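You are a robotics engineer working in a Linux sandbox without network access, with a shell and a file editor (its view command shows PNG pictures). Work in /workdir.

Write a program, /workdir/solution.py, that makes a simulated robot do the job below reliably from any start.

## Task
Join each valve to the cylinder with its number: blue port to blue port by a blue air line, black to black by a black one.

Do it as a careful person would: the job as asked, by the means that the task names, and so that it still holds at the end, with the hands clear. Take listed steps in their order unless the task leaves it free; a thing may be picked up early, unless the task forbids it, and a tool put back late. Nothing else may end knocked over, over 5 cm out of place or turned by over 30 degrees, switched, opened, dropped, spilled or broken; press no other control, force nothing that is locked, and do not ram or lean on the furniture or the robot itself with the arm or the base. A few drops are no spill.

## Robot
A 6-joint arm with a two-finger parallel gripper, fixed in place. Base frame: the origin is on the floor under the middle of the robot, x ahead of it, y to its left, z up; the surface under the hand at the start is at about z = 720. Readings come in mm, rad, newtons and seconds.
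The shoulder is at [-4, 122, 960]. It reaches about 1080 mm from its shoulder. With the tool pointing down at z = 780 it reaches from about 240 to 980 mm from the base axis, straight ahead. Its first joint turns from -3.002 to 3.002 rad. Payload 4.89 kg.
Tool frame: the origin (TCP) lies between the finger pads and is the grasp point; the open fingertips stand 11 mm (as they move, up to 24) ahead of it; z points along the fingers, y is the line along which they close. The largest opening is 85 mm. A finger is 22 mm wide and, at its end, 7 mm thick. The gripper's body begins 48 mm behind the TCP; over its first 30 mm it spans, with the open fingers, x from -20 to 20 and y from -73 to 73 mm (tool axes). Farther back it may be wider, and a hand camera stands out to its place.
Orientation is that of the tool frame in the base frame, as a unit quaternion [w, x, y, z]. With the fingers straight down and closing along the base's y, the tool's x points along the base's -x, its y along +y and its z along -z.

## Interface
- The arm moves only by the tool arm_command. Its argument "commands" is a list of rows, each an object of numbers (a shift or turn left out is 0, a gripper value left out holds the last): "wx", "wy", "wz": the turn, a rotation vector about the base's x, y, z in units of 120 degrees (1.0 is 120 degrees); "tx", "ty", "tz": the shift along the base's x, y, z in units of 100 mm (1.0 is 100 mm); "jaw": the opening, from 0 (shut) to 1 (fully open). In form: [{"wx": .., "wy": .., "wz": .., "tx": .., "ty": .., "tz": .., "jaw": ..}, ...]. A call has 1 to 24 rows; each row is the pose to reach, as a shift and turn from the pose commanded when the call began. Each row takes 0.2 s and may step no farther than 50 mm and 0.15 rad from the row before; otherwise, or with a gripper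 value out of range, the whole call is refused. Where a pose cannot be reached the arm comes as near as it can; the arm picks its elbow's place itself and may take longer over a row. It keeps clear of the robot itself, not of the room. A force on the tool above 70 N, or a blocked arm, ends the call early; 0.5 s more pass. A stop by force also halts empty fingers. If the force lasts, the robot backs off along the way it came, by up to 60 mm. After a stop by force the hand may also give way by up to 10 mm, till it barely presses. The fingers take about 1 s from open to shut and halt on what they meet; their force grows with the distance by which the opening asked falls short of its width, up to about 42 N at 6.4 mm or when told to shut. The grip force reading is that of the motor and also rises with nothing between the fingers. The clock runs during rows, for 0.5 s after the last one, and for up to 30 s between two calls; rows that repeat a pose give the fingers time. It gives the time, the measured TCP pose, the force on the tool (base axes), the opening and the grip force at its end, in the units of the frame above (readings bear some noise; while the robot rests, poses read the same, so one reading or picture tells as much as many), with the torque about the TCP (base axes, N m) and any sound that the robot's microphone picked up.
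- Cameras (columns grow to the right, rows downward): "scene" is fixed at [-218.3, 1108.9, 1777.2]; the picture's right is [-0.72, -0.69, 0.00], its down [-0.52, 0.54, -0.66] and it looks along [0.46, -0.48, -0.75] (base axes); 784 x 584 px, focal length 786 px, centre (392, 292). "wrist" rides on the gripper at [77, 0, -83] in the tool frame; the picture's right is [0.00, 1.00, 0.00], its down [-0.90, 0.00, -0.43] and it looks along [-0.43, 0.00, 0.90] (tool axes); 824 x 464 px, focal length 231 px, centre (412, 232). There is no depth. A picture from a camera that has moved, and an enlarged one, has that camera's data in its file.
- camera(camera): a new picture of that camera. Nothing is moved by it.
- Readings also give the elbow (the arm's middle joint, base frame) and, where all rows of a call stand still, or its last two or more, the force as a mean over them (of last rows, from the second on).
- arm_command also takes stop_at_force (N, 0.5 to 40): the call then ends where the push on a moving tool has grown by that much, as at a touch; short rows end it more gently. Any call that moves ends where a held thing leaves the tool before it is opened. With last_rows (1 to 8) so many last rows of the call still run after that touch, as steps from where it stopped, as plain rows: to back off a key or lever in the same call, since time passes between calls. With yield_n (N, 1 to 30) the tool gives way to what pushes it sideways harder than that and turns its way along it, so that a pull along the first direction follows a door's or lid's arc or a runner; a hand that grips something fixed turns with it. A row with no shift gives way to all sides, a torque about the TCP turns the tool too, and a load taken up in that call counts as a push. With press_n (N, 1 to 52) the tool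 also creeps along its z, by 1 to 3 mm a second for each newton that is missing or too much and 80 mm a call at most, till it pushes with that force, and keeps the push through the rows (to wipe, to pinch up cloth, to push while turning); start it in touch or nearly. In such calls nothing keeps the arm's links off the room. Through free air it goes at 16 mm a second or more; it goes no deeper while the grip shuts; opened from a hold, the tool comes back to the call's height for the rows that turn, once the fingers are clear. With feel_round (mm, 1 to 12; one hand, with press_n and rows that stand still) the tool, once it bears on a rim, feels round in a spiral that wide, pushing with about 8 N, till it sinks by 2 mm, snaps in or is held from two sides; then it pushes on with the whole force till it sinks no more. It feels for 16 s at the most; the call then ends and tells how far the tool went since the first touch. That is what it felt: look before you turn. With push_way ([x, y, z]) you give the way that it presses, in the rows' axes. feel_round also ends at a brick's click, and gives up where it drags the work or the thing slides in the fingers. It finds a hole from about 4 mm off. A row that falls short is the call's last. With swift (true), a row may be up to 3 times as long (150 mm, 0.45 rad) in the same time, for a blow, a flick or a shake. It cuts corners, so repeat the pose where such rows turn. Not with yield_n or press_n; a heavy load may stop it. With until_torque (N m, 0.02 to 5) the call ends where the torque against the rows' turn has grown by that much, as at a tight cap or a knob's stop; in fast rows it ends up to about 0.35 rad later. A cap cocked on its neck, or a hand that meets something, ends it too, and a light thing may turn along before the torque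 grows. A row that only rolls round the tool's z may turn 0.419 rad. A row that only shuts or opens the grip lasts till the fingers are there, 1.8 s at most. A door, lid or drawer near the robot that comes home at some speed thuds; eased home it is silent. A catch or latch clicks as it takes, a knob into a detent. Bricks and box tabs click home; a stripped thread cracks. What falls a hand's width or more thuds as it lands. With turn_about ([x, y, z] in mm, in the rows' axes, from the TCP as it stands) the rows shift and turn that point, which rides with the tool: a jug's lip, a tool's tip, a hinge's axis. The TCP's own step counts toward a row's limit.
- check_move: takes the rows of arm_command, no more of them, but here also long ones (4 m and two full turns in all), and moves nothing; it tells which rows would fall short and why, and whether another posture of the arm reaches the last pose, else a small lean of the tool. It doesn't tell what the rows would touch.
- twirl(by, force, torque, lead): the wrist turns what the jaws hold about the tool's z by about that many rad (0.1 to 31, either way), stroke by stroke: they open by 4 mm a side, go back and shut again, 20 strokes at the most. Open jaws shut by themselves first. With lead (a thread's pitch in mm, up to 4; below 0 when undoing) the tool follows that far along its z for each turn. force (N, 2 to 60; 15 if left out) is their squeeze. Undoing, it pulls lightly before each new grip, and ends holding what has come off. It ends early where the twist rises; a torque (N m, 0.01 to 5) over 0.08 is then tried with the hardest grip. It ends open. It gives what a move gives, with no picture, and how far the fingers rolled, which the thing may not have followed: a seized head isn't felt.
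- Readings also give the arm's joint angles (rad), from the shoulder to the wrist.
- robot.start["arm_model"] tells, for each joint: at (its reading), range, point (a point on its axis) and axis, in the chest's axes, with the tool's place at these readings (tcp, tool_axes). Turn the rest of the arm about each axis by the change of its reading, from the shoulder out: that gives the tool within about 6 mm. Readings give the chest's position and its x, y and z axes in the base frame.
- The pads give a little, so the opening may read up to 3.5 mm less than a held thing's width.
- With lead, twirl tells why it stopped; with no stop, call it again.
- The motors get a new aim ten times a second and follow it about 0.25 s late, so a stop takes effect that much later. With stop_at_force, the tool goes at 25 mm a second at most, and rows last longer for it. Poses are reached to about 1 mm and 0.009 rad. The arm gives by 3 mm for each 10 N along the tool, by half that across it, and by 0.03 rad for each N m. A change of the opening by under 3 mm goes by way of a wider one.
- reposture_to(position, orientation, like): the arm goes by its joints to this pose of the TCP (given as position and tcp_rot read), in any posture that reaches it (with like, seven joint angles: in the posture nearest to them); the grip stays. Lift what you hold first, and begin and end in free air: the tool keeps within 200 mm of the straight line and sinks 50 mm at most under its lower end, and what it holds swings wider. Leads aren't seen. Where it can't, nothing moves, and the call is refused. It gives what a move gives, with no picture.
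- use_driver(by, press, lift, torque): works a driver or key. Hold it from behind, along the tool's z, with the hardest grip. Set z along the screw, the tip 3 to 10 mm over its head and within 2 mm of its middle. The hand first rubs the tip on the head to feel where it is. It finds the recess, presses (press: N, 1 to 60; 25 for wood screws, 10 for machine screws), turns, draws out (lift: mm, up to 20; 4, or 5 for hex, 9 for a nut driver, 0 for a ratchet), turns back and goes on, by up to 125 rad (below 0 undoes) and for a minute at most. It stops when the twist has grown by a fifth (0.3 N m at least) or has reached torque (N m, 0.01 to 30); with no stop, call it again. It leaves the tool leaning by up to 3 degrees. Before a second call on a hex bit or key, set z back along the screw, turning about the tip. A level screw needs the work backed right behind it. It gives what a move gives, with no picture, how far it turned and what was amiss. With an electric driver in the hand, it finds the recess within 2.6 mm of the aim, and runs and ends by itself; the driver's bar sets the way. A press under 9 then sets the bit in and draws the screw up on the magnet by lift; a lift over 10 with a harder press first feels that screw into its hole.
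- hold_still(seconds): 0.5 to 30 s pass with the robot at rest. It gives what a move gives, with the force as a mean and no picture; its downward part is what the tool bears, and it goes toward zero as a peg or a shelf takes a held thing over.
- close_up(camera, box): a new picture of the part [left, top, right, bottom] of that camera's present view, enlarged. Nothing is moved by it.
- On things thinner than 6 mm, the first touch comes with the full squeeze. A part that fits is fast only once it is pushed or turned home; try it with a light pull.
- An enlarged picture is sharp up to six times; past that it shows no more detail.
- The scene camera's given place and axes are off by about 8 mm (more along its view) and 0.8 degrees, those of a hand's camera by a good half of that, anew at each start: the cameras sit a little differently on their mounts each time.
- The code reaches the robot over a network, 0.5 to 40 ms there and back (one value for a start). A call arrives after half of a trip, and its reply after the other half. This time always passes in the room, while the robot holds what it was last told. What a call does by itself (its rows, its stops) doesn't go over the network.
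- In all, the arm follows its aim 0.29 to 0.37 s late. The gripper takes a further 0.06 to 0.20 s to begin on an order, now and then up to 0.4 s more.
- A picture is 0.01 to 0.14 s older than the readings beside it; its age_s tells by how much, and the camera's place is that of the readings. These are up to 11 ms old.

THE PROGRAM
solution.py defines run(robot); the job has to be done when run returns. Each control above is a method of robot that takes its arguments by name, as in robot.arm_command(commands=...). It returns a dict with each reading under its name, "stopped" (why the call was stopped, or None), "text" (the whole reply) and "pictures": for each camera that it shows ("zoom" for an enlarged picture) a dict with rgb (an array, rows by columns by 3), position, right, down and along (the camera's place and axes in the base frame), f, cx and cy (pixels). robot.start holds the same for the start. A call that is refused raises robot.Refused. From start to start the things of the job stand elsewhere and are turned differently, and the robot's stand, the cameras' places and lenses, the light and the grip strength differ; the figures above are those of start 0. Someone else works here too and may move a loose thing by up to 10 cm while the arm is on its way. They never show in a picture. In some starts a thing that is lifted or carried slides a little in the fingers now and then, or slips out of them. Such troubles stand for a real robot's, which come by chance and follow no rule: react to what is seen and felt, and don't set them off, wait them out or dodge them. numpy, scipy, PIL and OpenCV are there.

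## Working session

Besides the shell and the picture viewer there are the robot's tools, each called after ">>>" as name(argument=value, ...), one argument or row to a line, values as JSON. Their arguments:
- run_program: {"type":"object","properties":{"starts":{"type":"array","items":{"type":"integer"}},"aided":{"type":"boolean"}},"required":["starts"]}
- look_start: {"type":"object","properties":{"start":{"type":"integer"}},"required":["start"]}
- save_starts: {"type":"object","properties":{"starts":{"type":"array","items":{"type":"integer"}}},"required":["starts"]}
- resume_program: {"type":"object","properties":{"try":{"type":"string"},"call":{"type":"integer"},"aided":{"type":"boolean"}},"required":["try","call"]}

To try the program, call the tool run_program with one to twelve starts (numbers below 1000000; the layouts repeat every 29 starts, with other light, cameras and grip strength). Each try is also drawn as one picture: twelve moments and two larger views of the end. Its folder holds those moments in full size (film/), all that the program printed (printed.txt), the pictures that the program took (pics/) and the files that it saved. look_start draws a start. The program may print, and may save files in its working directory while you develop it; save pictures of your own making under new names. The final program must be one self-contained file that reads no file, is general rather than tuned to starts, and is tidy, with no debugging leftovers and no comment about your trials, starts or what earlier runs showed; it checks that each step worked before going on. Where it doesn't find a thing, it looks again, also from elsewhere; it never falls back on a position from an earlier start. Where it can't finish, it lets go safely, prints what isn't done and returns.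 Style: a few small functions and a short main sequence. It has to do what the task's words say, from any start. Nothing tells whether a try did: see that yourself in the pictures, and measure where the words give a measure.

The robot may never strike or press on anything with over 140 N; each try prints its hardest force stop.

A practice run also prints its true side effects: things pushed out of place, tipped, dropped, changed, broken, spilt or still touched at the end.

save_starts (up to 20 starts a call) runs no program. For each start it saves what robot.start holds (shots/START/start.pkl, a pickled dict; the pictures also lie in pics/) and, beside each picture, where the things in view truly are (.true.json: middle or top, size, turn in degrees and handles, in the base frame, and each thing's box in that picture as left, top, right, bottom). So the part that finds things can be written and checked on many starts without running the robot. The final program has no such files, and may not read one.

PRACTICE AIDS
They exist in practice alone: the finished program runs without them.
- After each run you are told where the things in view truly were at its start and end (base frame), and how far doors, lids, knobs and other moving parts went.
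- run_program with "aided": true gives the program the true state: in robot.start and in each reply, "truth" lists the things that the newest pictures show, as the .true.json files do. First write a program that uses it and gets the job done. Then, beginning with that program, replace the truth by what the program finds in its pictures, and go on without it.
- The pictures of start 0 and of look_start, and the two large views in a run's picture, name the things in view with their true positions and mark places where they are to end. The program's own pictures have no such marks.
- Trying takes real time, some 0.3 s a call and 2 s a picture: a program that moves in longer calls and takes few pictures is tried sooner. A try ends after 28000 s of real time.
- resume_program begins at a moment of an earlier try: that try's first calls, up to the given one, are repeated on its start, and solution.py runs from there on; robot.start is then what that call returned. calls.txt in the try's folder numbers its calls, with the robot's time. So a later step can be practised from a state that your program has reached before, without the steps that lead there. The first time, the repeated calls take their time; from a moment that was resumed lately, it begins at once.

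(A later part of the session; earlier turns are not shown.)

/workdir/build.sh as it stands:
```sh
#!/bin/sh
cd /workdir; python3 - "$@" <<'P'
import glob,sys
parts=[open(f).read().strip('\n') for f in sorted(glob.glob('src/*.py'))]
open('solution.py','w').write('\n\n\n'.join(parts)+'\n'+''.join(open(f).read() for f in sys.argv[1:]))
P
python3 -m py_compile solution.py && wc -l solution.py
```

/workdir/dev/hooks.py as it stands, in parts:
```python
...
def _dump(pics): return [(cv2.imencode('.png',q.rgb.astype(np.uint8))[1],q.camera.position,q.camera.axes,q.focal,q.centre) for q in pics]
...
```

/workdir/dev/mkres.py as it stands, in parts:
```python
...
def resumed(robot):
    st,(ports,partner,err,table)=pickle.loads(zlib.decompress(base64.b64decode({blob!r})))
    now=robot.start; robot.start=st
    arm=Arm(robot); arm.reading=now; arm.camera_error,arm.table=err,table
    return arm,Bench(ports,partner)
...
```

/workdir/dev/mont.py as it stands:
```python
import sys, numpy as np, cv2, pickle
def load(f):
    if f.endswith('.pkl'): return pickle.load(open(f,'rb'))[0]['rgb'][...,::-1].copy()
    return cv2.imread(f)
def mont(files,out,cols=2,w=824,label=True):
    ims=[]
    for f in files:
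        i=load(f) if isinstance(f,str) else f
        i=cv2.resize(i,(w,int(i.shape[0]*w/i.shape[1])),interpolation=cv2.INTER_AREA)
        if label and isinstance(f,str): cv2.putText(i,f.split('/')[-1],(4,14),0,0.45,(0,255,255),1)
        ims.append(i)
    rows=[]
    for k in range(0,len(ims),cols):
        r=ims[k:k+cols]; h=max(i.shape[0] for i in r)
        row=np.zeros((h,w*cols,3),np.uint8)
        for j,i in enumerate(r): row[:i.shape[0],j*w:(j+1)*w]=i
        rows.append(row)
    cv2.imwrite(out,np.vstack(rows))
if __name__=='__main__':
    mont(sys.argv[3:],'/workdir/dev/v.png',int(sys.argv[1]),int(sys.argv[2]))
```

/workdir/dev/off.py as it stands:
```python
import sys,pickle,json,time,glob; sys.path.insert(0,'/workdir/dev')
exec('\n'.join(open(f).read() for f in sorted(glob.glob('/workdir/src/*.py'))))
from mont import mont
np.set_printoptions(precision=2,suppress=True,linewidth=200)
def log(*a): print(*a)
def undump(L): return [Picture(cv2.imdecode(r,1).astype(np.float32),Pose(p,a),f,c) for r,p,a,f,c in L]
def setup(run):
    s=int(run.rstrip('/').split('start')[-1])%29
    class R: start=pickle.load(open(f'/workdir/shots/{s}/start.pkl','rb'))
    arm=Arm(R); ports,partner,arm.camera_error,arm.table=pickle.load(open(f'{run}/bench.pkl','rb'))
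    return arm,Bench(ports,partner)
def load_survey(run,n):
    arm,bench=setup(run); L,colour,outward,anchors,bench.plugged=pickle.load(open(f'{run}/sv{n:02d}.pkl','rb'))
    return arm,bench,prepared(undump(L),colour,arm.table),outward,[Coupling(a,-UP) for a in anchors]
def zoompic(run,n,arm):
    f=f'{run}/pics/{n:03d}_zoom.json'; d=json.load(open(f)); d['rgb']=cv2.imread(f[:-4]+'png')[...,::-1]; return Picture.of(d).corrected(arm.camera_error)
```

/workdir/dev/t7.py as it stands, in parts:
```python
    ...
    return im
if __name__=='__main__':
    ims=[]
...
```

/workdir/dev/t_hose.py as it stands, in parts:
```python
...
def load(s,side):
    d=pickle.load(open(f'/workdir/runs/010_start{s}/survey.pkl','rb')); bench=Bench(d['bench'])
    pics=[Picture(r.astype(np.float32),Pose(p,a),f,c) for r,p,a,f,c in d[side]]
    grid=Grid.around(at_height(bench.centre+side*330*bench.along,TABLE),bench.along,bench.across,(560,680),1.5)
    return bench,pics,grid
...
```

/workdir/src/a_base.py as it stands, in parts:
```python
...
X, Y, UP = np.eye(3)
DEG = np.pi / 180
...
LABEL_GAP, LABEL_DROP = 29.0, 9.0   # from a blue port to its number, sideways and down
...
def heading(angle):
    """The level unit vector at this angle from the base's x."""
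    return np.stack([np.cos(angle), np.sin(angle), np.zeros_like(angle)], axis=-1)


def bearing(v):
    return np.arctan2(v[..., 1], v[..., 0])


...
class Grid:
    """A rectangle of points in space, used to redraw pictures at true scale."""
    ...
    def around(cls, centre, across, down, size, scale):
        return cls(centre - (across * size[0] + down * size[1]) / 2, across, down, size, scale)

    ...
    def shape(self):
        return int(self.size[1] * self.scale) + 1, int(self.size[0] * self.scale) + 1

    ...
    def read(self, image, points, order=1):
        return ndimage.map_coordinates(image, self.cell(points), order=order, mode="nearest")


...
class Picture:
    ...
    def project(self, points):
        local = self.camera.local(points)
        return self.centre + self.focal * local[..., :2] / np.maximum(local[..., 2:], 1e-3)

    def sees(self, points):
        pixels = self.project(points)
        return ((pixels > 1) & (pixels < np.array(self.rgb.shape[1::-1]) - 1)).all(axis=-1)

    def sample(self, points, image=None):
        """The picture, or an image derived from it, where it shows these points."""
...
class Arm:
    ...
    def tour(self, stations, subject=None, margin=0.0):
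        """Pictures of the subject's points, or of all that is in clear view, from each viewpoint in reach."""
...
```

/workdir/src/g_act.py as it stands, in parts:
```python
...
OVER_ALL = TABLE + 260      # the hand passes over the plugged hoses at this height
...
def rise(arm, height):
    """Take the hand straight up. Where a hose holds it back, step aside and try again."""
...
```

View /workdir/dev/v.png

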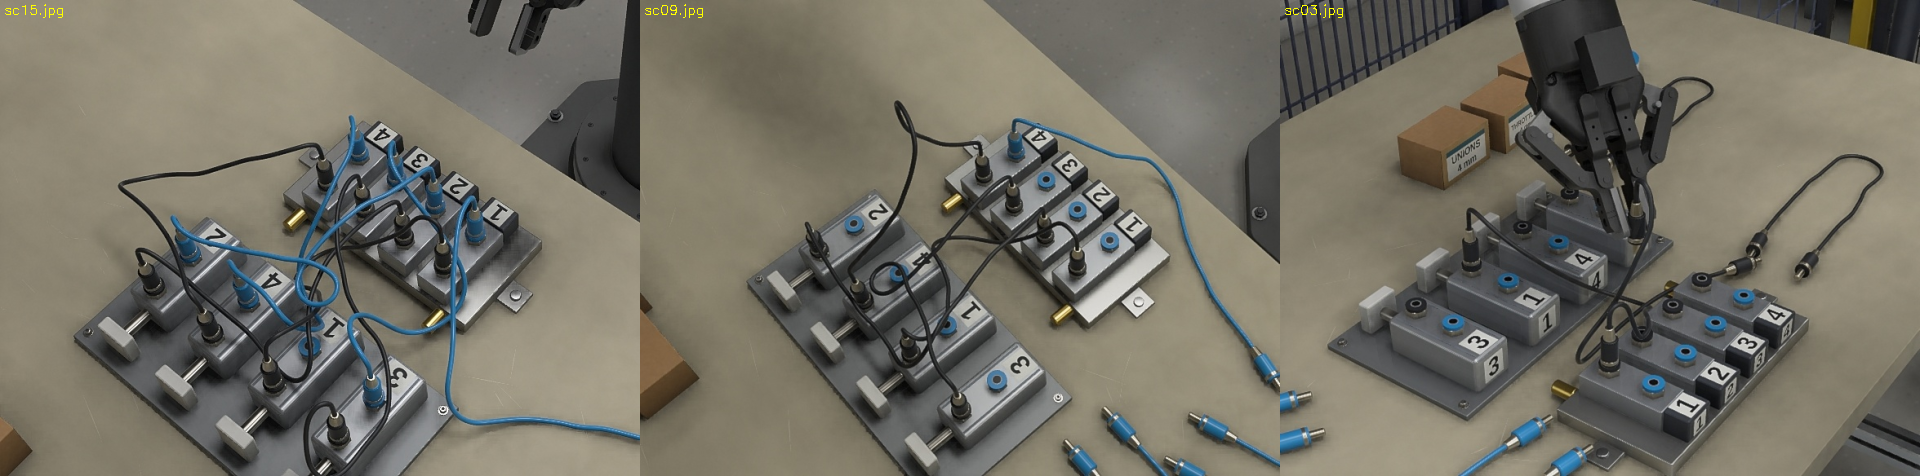

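```bash
cd /workdir; for r in 014_start10 014_start17 014_start21 014_start25 015_start7 015_start9 015_start15 015_start22 013_start0 013_start10 013_start17 013_start21; do echo -n "$r: "; grep -E "plug \(|scene" runs/$r/log.txt | awk '{ if ($2=="scene") printf "[%s] ",$3; else printf "%s%s%s%s ",$3,$4,$5,$6}' | cut -c1-170; done; python3 dev/mont.py 4 480 runs/015_start7/sc02.jpg runs/015_start9/sc02.jpg runs/015_start15/sc02.jpg runs/015_start22/sc02.jpg runs/014_start17/sc03.jpg runs/014_start21/sc03.jpg runs/014_start25/sc01.jpg runs/015_start22/sc01.jpg
```

```text
014_start10: (0,1,3)-105 [1] (1,1,2)85 [2] (0,1,2)-5 (0,1,2)-15 [3] (1,1,0)105 (1,1,0)155 [4] (0,1,1)-5 [5] (1,1,3)155 [6] (0,1,0)-5 [7] (1,1,1)155 [8] (0,0,0)95 [9] (1,0,1)95 [10] (0
014_start17: (0,1,3)-95 [1] (0,1,3)-95 (0,1,3)-25 [2] (1,1,2)-105 [3] (0,1,2)-5 [4] (1,1,0)85 [5] (0,1,1)-5 [6] (1,1,3)155 [7] (0,1,0)-5 [8] (1,1,1)145 [9] (0,0,0)95 (0,0,0)55 [10] (1
014_start21: (0,1,3)-85 [1] (1,1,2)85 [2] (0,1,2)-5 [3] (1,1,0)75 [4] (0,1,1)-5 [5] (1,1,3)-65 [6] (0,1,0)-5 [7] (1,1,1)125 [8] (0,0,0)75 [9] (1,0,1)105 (1,0,1)45 [10] (0,0,1)5 [11] (
014_start25: (0,1,3)-85 [1] (1,1,2)85 [2] (0,1,2)-5 [3] (1,1,0)65 [4] (0,1,1)-15 [5] (1,1,3)-65 (1,1,3)-65 [6] (0,1,0)-5 [7] (1,1,1)105 [8] (0,0,0)95 [9] (1,0,1)105 (1,0,1)45 [10] (0,
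015_start7: (0,1,3)-85 [1] (1,1,2)25 [2] (0,1,2)-5 [3] (1,1,0)75 [4] (0,1,1)-5 [5] (1,1,3)-65 (1,1,3)-85 [6] (0,1,0)-15 [7] (1,1,1)105 [8] (0,0,0)95 [9] (1,0,1)-125 (1,0,1)45 [10] (1
015_start9: (0,1,3)-85 [1] (1,1,2)115 [2] (0,1,2)-5 (0,1,2)-15 [3] (1,1,0)85 [4] (0,1,1)-15 [5] (1,1,3)155 (1,1,3)-65 [6] (0,1,0)-15 [7] (1,1,1)155 [8] (0,0,0)95 [9] (1,0,1)95 [10] (
015_start15: (0,1,3)-105 [1] (1,1,2)105 [2] (0,1,2)-5 (0,1,2)-15 (0,1,2)55 (0,1,2)135 (0,1,2)155 [3] (0,1,2)-15 (0,1,2)45 (0,1,2)135 (0,1,2)5 (0,1,2)-25 [4] (0,1,2)-15 [5] (0,1,2)-5 [
015_start22: (0,1,3)-85 [1] (1,1,2)115 [2] (0,1,2)-5 (0,1,2)-15 [3] (1,1,0)95 (1,1,0)55 [4] (0,1,1)-5 [5] (1,1,3)-65 [6] (0,1,0)-5 [7] (1,1,1)125 [8] (0,0,0)95 [9] (0,0,0)95 [10] (0,0
013_start0: (0,1,1)-105 [1] (1,1,3)-25 [2] (0,1,3)-95 [3] (1,1,2)105 [4] (0,1,0)-5 [5] (1,1,1)105 [6] (0,1,2)-5 [7] (1,1,0)105 [8] (0,0,2)55 [9] (0,0,2)5 [10] (1,0,0)65 [11] (0,0,0)5
013_start10: (0,1,1)-95 [1] (1,1,3)-25 [2] (0,1,3)-85 [3] (0,1,3)-75 [4] (0,1,3)-45 [5] (0,1,3)-115 [6] (0,1,3)-5 [7] (0,1,3)-95 [8] (0,1,3)-125 [9] 
013_start17: (0,1,1)-115 [1] (1,1,3)-145 [2] 
013_start21: (0,1,1)-125 [1] (1,1,3)-115 [2] 
```

View /workdir/dev/v.png

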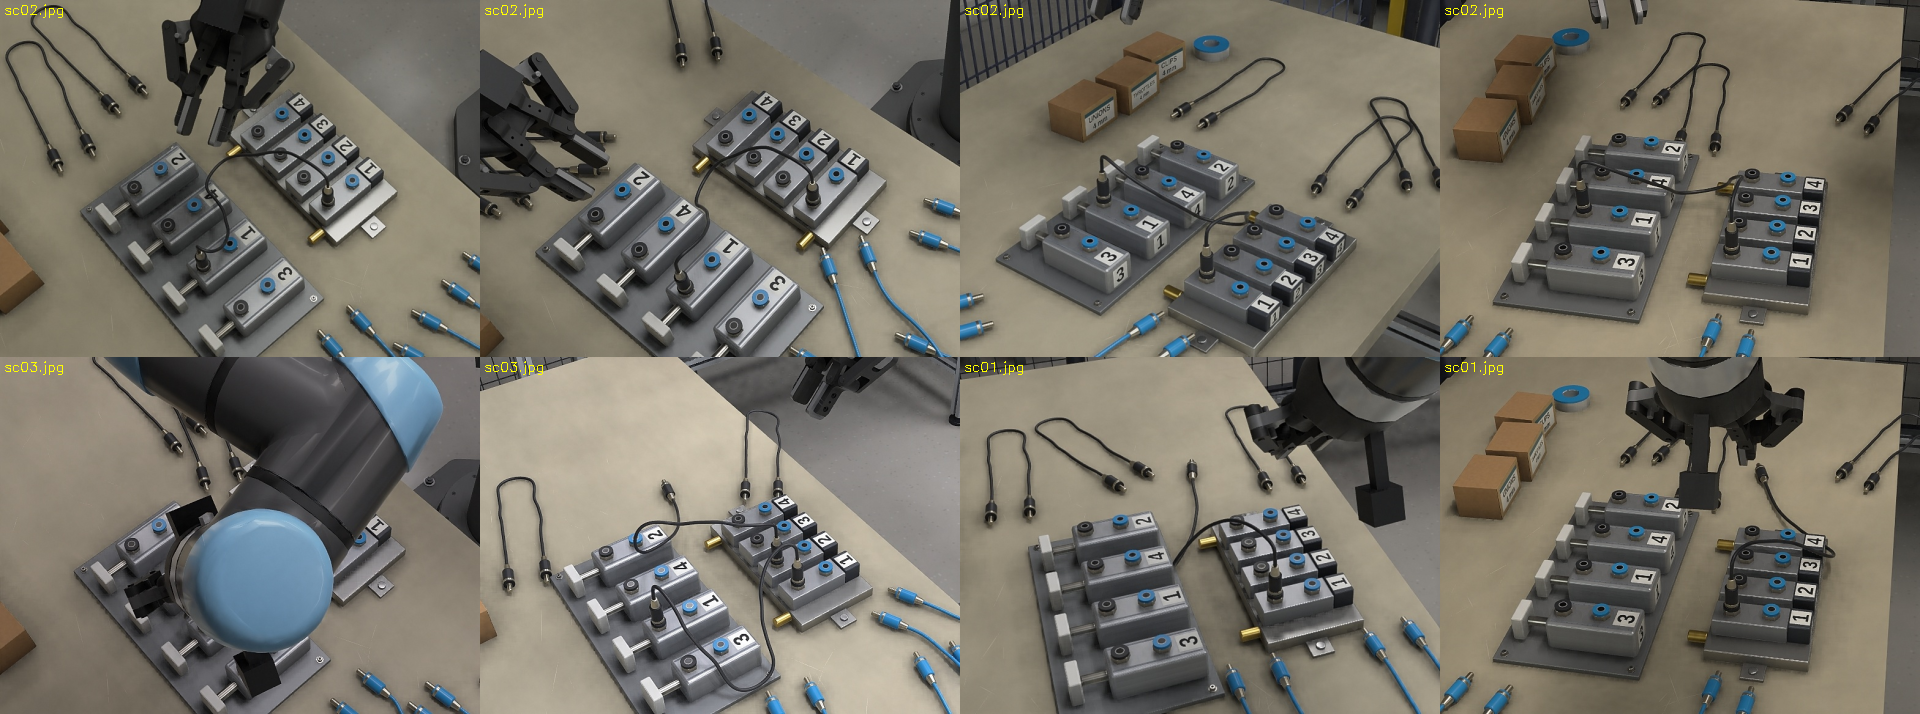

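```bash
cd /workdir; cat > dev/e2.py <<'E'
def overview(arm, bench):
    stations = [(bench.centre + 20*UP, 360, bearing(-bench.centre) + yaw*DEG, tilt*DEG) for yaw, tilt in ((-135,-26),(-45,-26),(0,7),(45,-26),(135,-26))]
    return arm.tour(stations, bench.ports + 30*UP, 45)
def run(robot):
    arm,bench=resumed(robot)
    rise(arm,OVER_ALL)
    pickle.dump(_dump(overview(arm,bench)),open('ov.pkl','wb'))
E
python3 dev/mkres.py 015_start9 dev/e2.py; head -3 runs/015_start9/log.txt; sed -n 16,24p runs/015_start9/calls.txt
```

```text
1490 solution.py
40 survey 0 6s black (0.44,0.43 0.63/0.43 b0.0) (0.44,0.44 0.68/0.47 b0.1) (0.42,0.43 0.74/0.54 b0.0) (0.42,0.43 0.79/0.57 b3.8)
40 first [1.7, 1.5, 6.6, 6.3, 1.2, 1.2, 17.7, 17.7]
40 take 32 0 24.00 True 0.00
16 24.3 s close_up
17 27.6 s arm_command
18 27.6 s close_up
19 31.7 s arm_command
20 31.7 s close_up
21 33.2 s arm_command
22 33.2 s close_up
23 34.7 s arm_command
24 34.7 s close_up
```

>>> resume_program(
  try="015_start9",
  call=18,
)

```text
start 9: the program ran to its end; ended at 45 s after 10 calls; force stops 0; side effects: none; picture: runs/019_start9/film.png
truly, at the start (base frame, mm): air line middle [279.0, 697.0, 727.0]; hose coupling middle [294.0, 581.0, 727.0], turned 16.0 degrees; hose coupling middle [338.0, 591.0, 727.0], turned -168.0 degrees; air line middle [167.0, 770.0, 723.0]; hose coupling middle [257.0, 689.0, 727.0], turned 64.0 degrees; hose coupling middle [280.0, 727.0, 727.0], turned -122.0 degrees; air line middle [110.0, 610.0, 723.0]; hose coupling middle [203.0, 532.0, 727.0], turned 62.0 degrees; hose coupling middle [225.0, 571.0, 727.0], turned -120.0 degrees; air line middle [289.0, 786.0, 723.0]; hose coupling middle [368.0, 694.0, 727.0], turned 53.0 degrees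; hose coupling middle [396.0, 729.0, 727.0], turned -130.0 degrees; air line middle [494.0, 153.0, 716.0]; hose coupling middle [454.0, 267.0, 727.0], turned 7.0 degrees; hose coupling middle [498.0, 272.0, 727.0], turned 7.0 degrees; air line middle [718.0, 400.0, 723.0]
truly, at the end (base frame, mm): air line middle [279.0, 697.0, 727.0]; hose coupling middle [294.0, 581.0, 727.0], turned 16.0 degrees; hose coupling middle [338.0, 591.0, 727.0], turned -168.0 degrees; air line middle [167.0, 770.0, 723.0]; hose coupling middle [257.0, 689.0, 727.0], turned 64.0 degrees; hose coupling middle [280.0, 727.0, 727.0], turned -122.0 degrees; air line middle [110.0, 610.0, 723.0]; hose coupling middle [203.0, 532.0, 727.0], turned 62.0 degrees; hose coupling middle [225.0, 571.0, 727.0], turned -120.0 degrees; air line middle [289.0, 786.0, 723.0]; hose coupling middle [368.0, 694.0, 727.0], turned 53.0 degrees; hose coupling middle [396.0, 729.0, 727.0], turned -130.0 degrees; air line middle [494.0, 153.0, 716.0]; hose coupling middle [454.0, 267.0, 727.0], turned 7.0 degrees; hose coupling middle [498.0, 272.0, 727.0], turned 7.0 degrees; air line middle [718.0, 400.0, 723.0]
```

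>>> resume_program(
  try="015_start9",
  call=461,
)

```text
start 9: the program ran to its end; ended at 1277 s after 11 calls; force stops 2, the hardest at 97 N; side effects: none; picture: runs/020_start9/film.png
truly, at the start (base frame, mm): air line middle [279.0, 697.0, 727.0]; hose coupling middle [294.0, 581.0, 727.0], turned 16.0 degrees; hose coupling middle [338.0, 591.0, 727.0], turned -168.0 degrees; air line middle [167.0, 770.0, 723.0]; hose coupling middle [257.0, 689.0, 727.0], turned 64.0 degrees; hose coupling middle [280.0, 727.0, 727.0], turned -122.0 degrees; air line middle [110.0, 610.0, 723.0]; hose coupling middle [203.0, 532.0, 727.0], turned 62.0 degrees; hose coupling middle [225.0, 571.0, 727.0], turned -120.0 degrees; air line middle [289.0, 786.0, 723.0]; hose coupling middle [368.0, 694.0, 727.0], turned 53.0 degrees; hose coupling middle [396.0, 729.0, 727.0], turned -130.0 degrees; air line middle [494.0, 153.0, 716.0]; hose coupling middle [454.0, 267.0, 727.0], turned 7.0 degrees; hose coupling middle [498.0, 272.0, 727.0], turned 7.0 degrees; air line middle [718.0, 400.0, 723.0]
truly, at the end (base frame, mm): air line middle [279.0, 697.0, 727.0]; hose coupling middle [294.0, 581.0, 727.0], turned 16.0 degrees; hose coupling middle [338.0, 591.0, 727.0], turned -168.0 degrees; air line middle [167.0, 770.0, 723.0]; hose coupling middle [257.0, 689.0, 727.0], turned 64.0 degrees; hose coupling middle [280.0, 727.0, 727.0], turned -122.0 degrees; air line middle [110.0, 610.0, 723.0]; hose coupling middle [203.0, 532.0, 727.0], turned 62.0 degrees; hose coupling middle [225.0, 571.0, 727.0], turned -120.0 degrees; air line middle [289.0, 786.0, 723.0]; hose coupling middle [368.0, 694.0, 727.0], turned 53.0 degrees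; hose coupling middle [396.0, 729.0, 727.0], turned -130.0 degrees; air line middle [464.0, 548.0, 781.0]; hose coupling middle [545.0, 527.0, 736.0], turned -152.0 degrees; hose coupling middle [386.0, 468.0, 773.0], turned 92.0 degrees; air line middle [719.0, 400.0, 723.0]
```

```bash
cd /workdir; cat runs/020_start9/calls.txt | tail -14; cat runs/020_start9/printed.txt | tail -5; cat runs/020_start9/log.txt; cat > dev/t8.py <<'E'
exec(open('/workdir/dev/off.py').read())
ims=[]
for r in sys.argv[1:]:
    P=undump(pickle.load(open(f'/workdir/runs/{r}/ov.pkl','rb'))); print(len(P),[round(p.focal) for p in P])
    ims+=[p.rgb[...,::-1].astype(np.uint8) for p in P]
mont(ims,'/workdir/dev/v.png',3,640)
E
python3 dev/t8.py 019_start9 020_start9
```

```text
459 1247.6 s arm_command
460 1254.2 s arm_command
461 1254.2 s close_up
462 1259.7 s arm_command
463 1264.1 s arm_command
464 1264.2 s close_up
465 1267.4 s arm_command
466 1267.4 s close_up
467 1270.3 s arm_command
468 1270.3 s close_up
469 1273.2 s arm_command
470 1273.2 s close_up
471 1276.6 s arm_command
472 1276.6 s close_up
5 [413, 455, 470, 467, 413]
5 [416, 455, 474, 463, 416]
```

View /workdir/dev/v.png

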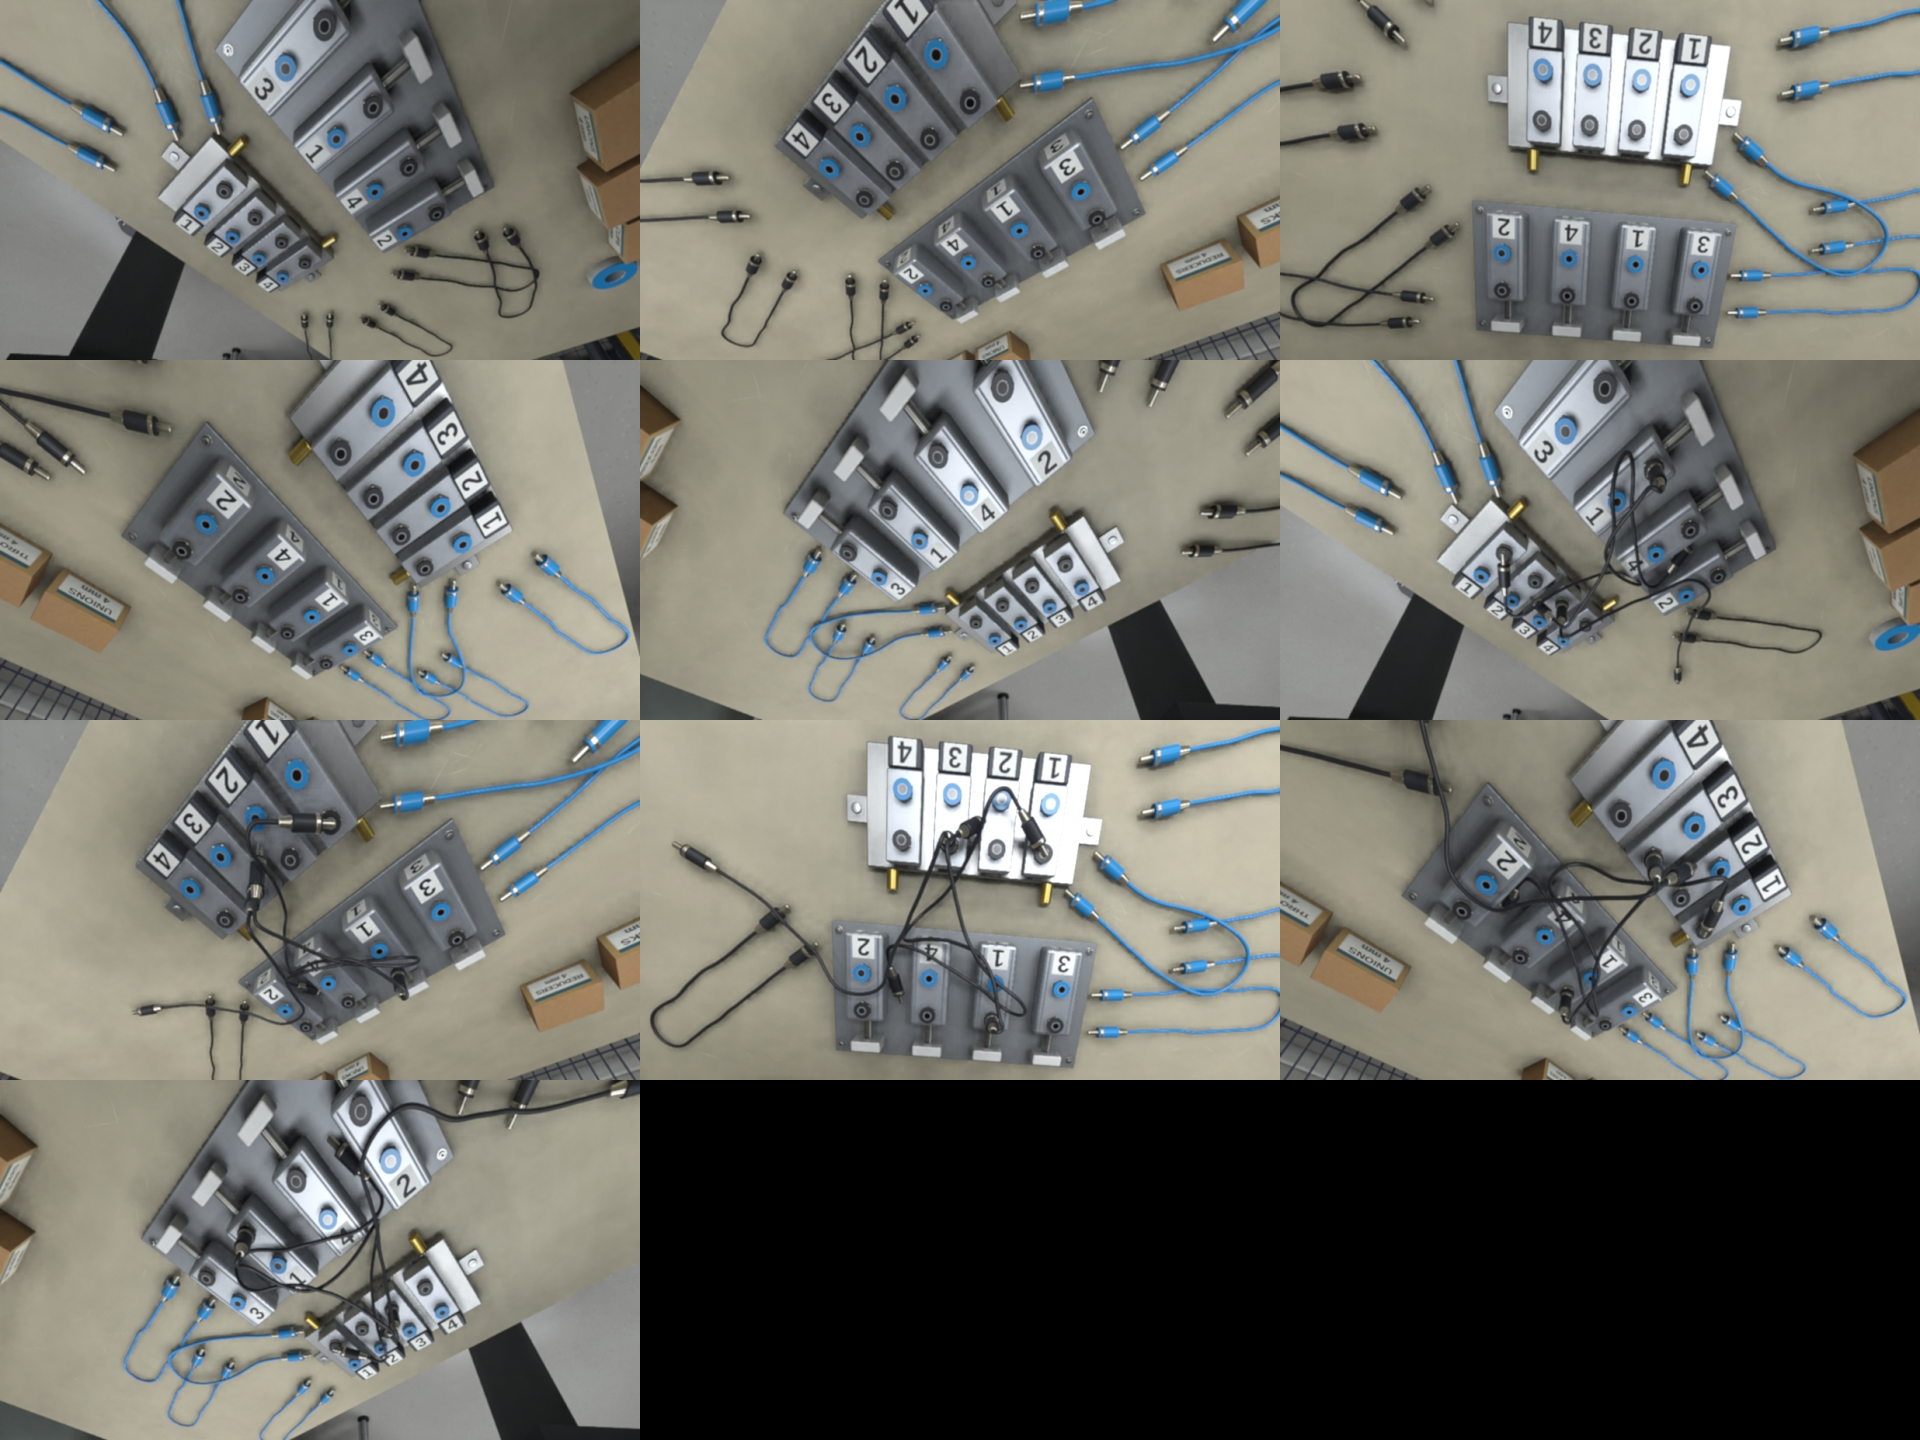

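```bash
cd /workdir; cat > dev/t9.py <<'E'
exec(open('/workdir/dev/off.py').read())
def changes(picture, empty, level):
    rows, columns = np.indices(picture.rgb.shape[:2]) + 0.5
    rays = np.dstack([(np.dstack([columns, rows]) - picture.centre) / picture.focal, np.ones_like(rows)]) @ picture.camera.axes.T
    points = picture.camera.position + rays * (level - picture.camera.position[2]) / np.minimum(rays[..., 2:], -0.1)
    now, before = (np.log(cv2.GaussianBlur(rgb, (0, 0), 0.7) + 15) for rgb in (picture.rgb, empty.sample(points)))
    before = before + np.median(now - before, axis=(0, 1))
    square = np.ones((3, 3), np.uint8)
    darker = (cv2.erode(before, square) - now).min(axis=2)
    bluer = (now[..., 2] - now[..., 0]) - cv2.dilate(before[..., 2] - before[..., 0], square)
    return np.clip(np.maximum(darker / 0.5, bluer / 0.5), 0, 1)
def plan(P,bench,k=2):
    centre=bench.centre; im=np.full((300*k,400*k,3),255,np.uint8); P=P[np.argsort(P[:,2])]
    f=lambda p:(int(200*k+k*(p-centre)@bench.along),int(150*k-k*(p-centre)@bench.across))
    for p in bench.ports.reshape(-1,3): cv2.circle(im,f(p),8*k,(0,0,0),1)
    col=cv2.applyColorMap(np.clip((P[:,2]-centre[2]+10)*2.3,0,255).astype(np.uint8)[:,None],cv2.COLORMAP_JET)[:,0] if len(P) else []
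    for p,c in zip(P,col): cv2.circle(im,f(p),1,tuple(int(x) for x in c),-1)
    return im
if __name__=='__main__':
    arm,bench=setup('/workdir/runs/015_start9')
    E,P=[undump(pickle.load(open(f'/workdir/runs/{r}/ov.pkl','rb'))) for r in ('019_start9','020_start9')]
    C=[changes(p,e,bench.centre[2]-9).astype(np.float32) for p,e in zip(P,E)]
    ims=[cv2.cvtColor((c*255).astype(np.uint8),8) for c in C[:3]]
    t=time.time()
    grid=Grid.around(bench.centre,bench.along,bench.across,(360,280),0.6)
    pts=grid.points()+np.arange(-8.,130,2)[:,None,None,None]*UP
    L=np.sort([np.where(p.sees(pts),p.sample(pts,c),0.7) for p,c in zip(P,C)],axis=0)
    sc=(L[0]+L[1])/2; print(time.time()-t,[(sc>x).sum() for x in (.3,.4,.5,.6)])
    ims+=[plan(pts[sc>x],bench) for x in (.4,.6,.75)]
    mont(ims,'/workdir/dev/v.png',3,640)
E
python3 dev/t9.py
```

```text
1.2491428852081299 [np.int64(8860), np.int64(5566), np.int64(3698), np.int64(2519)]
```

View /workdir/dev/v.png

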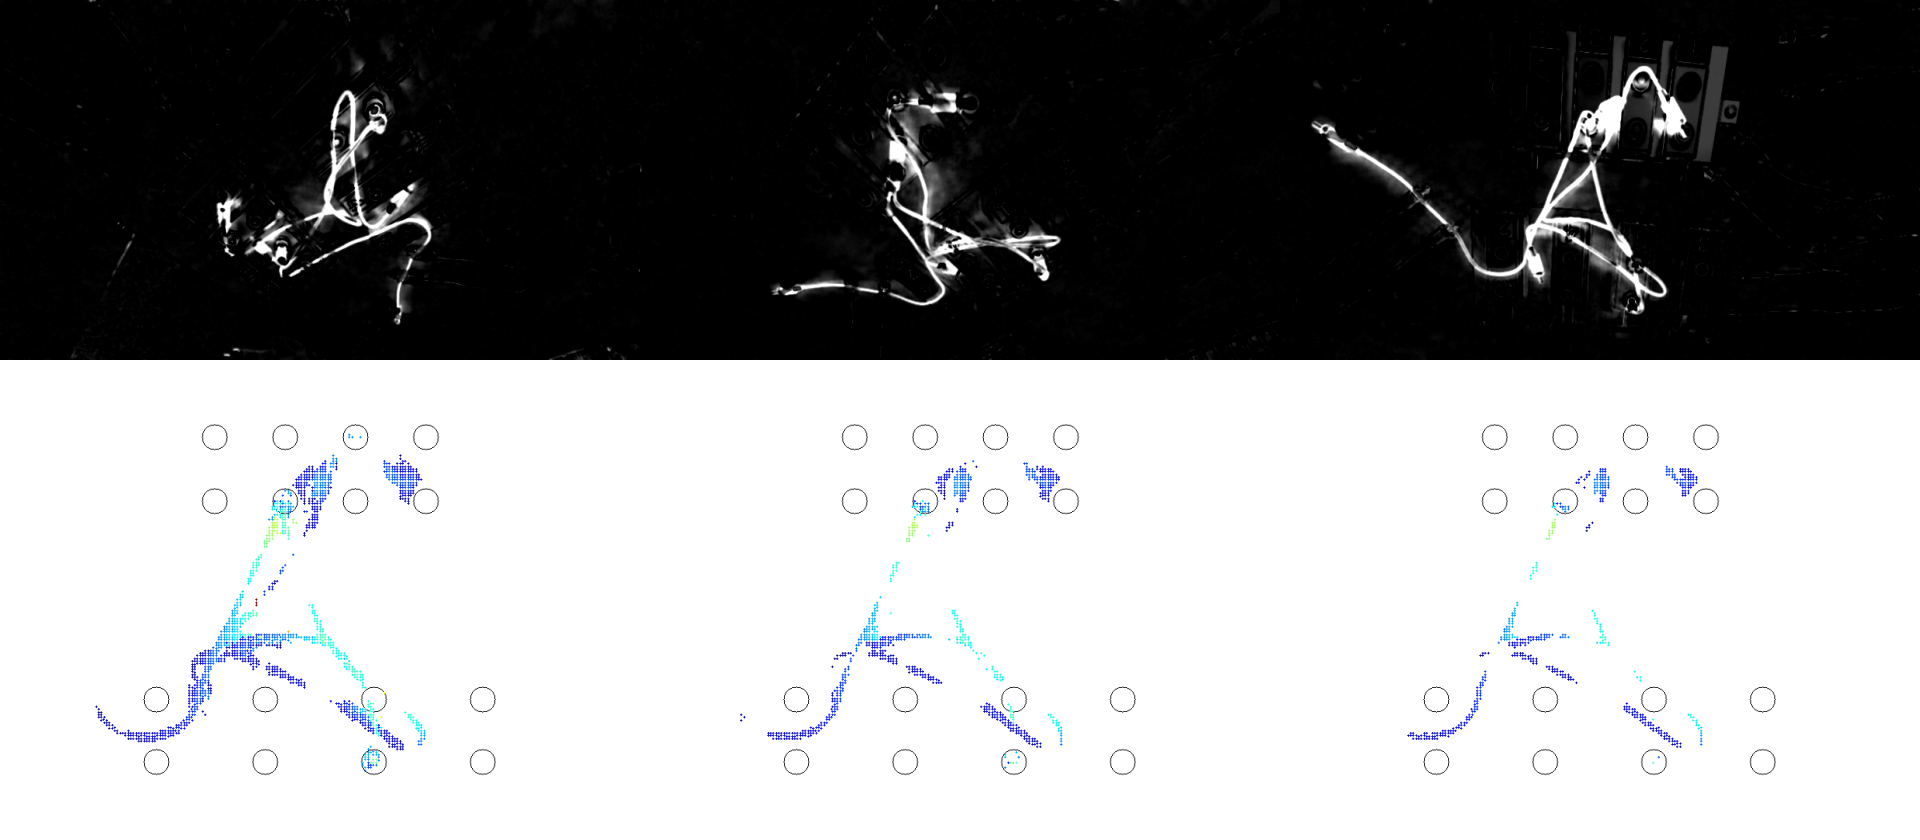

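```bash
cd /workdir; cat > src/e_web.py <<'E'
# ---------------------------------------------------------------- the hoses over the blocks

WEB_VIEWS = [(-135, -26), (-50, -26), (0, 7), (50, -26), (135, -26)]    # yaw and tilt in degrees


def photograph_bench(arm, bench):
    sides = [(bearing(-bench.centre) + yaw * DEG, tilt * DEG) for yaw, tilt in WEB_VIEWS]
    return arm.tour([(bench.centre + 30 * UP - 90 * tilt * heading(yaw), 370, yaw, tilt) for yaw, tilt in sides],
                    bench.ports + 30 * UP, 45)


def changes(picture, bare, level):
    """Two layers: where a hose shows that the bare bench lacks, and where one may be."""
    rows, columns = np.indices(picture.rgb.shape[:2]) + 0.5
    rays = np.dstack([(np.dstack([columns, rows]) - picture.centre) / picture.focal, np.ones_like(rows)]) @ picture.camera.axes.T
    points = picture.camera.position + rays * (level - picture.camera.position[2]) / np.minimum(rays[..., 2:], -0.1)
    now, before = (np.log(cv2.GaussianBlur(rgb, (0, 0), 0.6) + 15) for rgb in (picture.rgb, bare.sample(points)))
    before = before + np.median(now - before, axis=(0, 1))
    square, usual = np.ones((3, 3), np.uint8), np.percentile(now, 70, axis=(0, 1))
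    black = np.clip(((usual - now).min(axis=2) - 0.45) / 0.3, 0, 1)
    blue = np.clip(((now - usual) @ [-1, 0, 1] - 0.35) / 0.3, 0, 1)
    darker = (cv2.erode(before, square) - now).min(axis=2)
    bluer = now @ [-1, 0, 1] - cv2.dilate(before @ [-1, 0, 1], square)
    shows = np.clip(np.maximum(black * darker, blue * bluer) / 0.35, 0, 1)
    return np.dstack([shows, cv2.dilate(np.maximum(black, blue), square)]).astype(np.float32)


def read_web(pictures, bench):
    """Points in all that has come to be over the blocks since they were bare."""
    points = Grid.around(bench.centre, bench.along, bench.across, (400, 320), 0.5).points()
    points = (points + np.arange(-10.0, 170, 2)[:, None, None, None] * UP).reshape(-1, 1, 3)
    shown = np.zeros((len(points), 0))
    for picture in pictures:
        bare = min(bench.bare, key=lambda view: np.linalg.norm(view.camera.position - picture.camera.position))
        layers = changes(picture, bare, bench.centre[2] - LABEL_DROP)
        shows, may = ndimage.map_coordinates(layers[..., 0], picture.project(points[:, 0]).T[::-1] - 0.5, order=1), ndimage.map_coordinates(layers[..., 1], picture.project(points[:, 0]).T[::-1] - 0.5, order=1, cval=1)
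        keep = may > 0.5
        points, shown = points[keep], np.column_stack([shown, shows])[keep]
    return points[:, 0], shown
E
cat > dev/t9.py <<'E'
exec(open('/workdir/dev/off.py').read())
def plan(P,bench,k=2):
    centre=bench.centre; im=np.full((300*k,400*k,3),255,np.uint8); P=P[np.argsort(P[:,2])]
    f=lambda p:(int(200*k+k*(p-centre)@bench.along),int(150*k-k*(p-centre)@bench.across))
    for p in bench.ports.reshape(-1,3): cv2.circle(im,f(p),8*k,(0,0,0),1)
    col=cv2.applyColorMap(np.clip((P[:,2]-centre[2]+10)*2.3,0,255).astype(np.uint8)[:,None],cv2.COLORMAP_JET)[:,0] if len(P) else []
    for p,c in zip(P,col): cv2.circle(im,f(p),2,tuple(int(x) for x in c),-1)
    return im
if __name__=='__main__':
    arm,bench=setup('/workdir/runs/015_start9')
    E,P=[undump(pickle.load(open(f'/workdir/runs/{r}/ov.pkl','rb'))) for r in ('019_start9','020_start9')]
    bench.bare=E
    C=[changes(p,e,bench.centre[2]-9) for p,e in zip(P,E)]
    ims=[(np.dstack([c[...,0],c[...,0],c[...,1]*.5+c[...,0]*.5])*255).astype(np.uint8) for c in C[:3]]
    t=time.time()
    pts,sh=read_web(P,bench); sc=sh.mean(axis=1)
    print(time.time()-t,[(sc>x).sum() for x in (.3,.4,.5,.6)])
    ims+=[plan(pts[sc>x],bench) for x in (.3,.45,.6)]
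    mont(ims,'/workdir/dev/v.png',3,560)
E
python3 dev/t9.py
```

```text
1.211749792098999 [np.int64(6524), np.int64(5631), np.int64(4553), np.int64(3454)]
```

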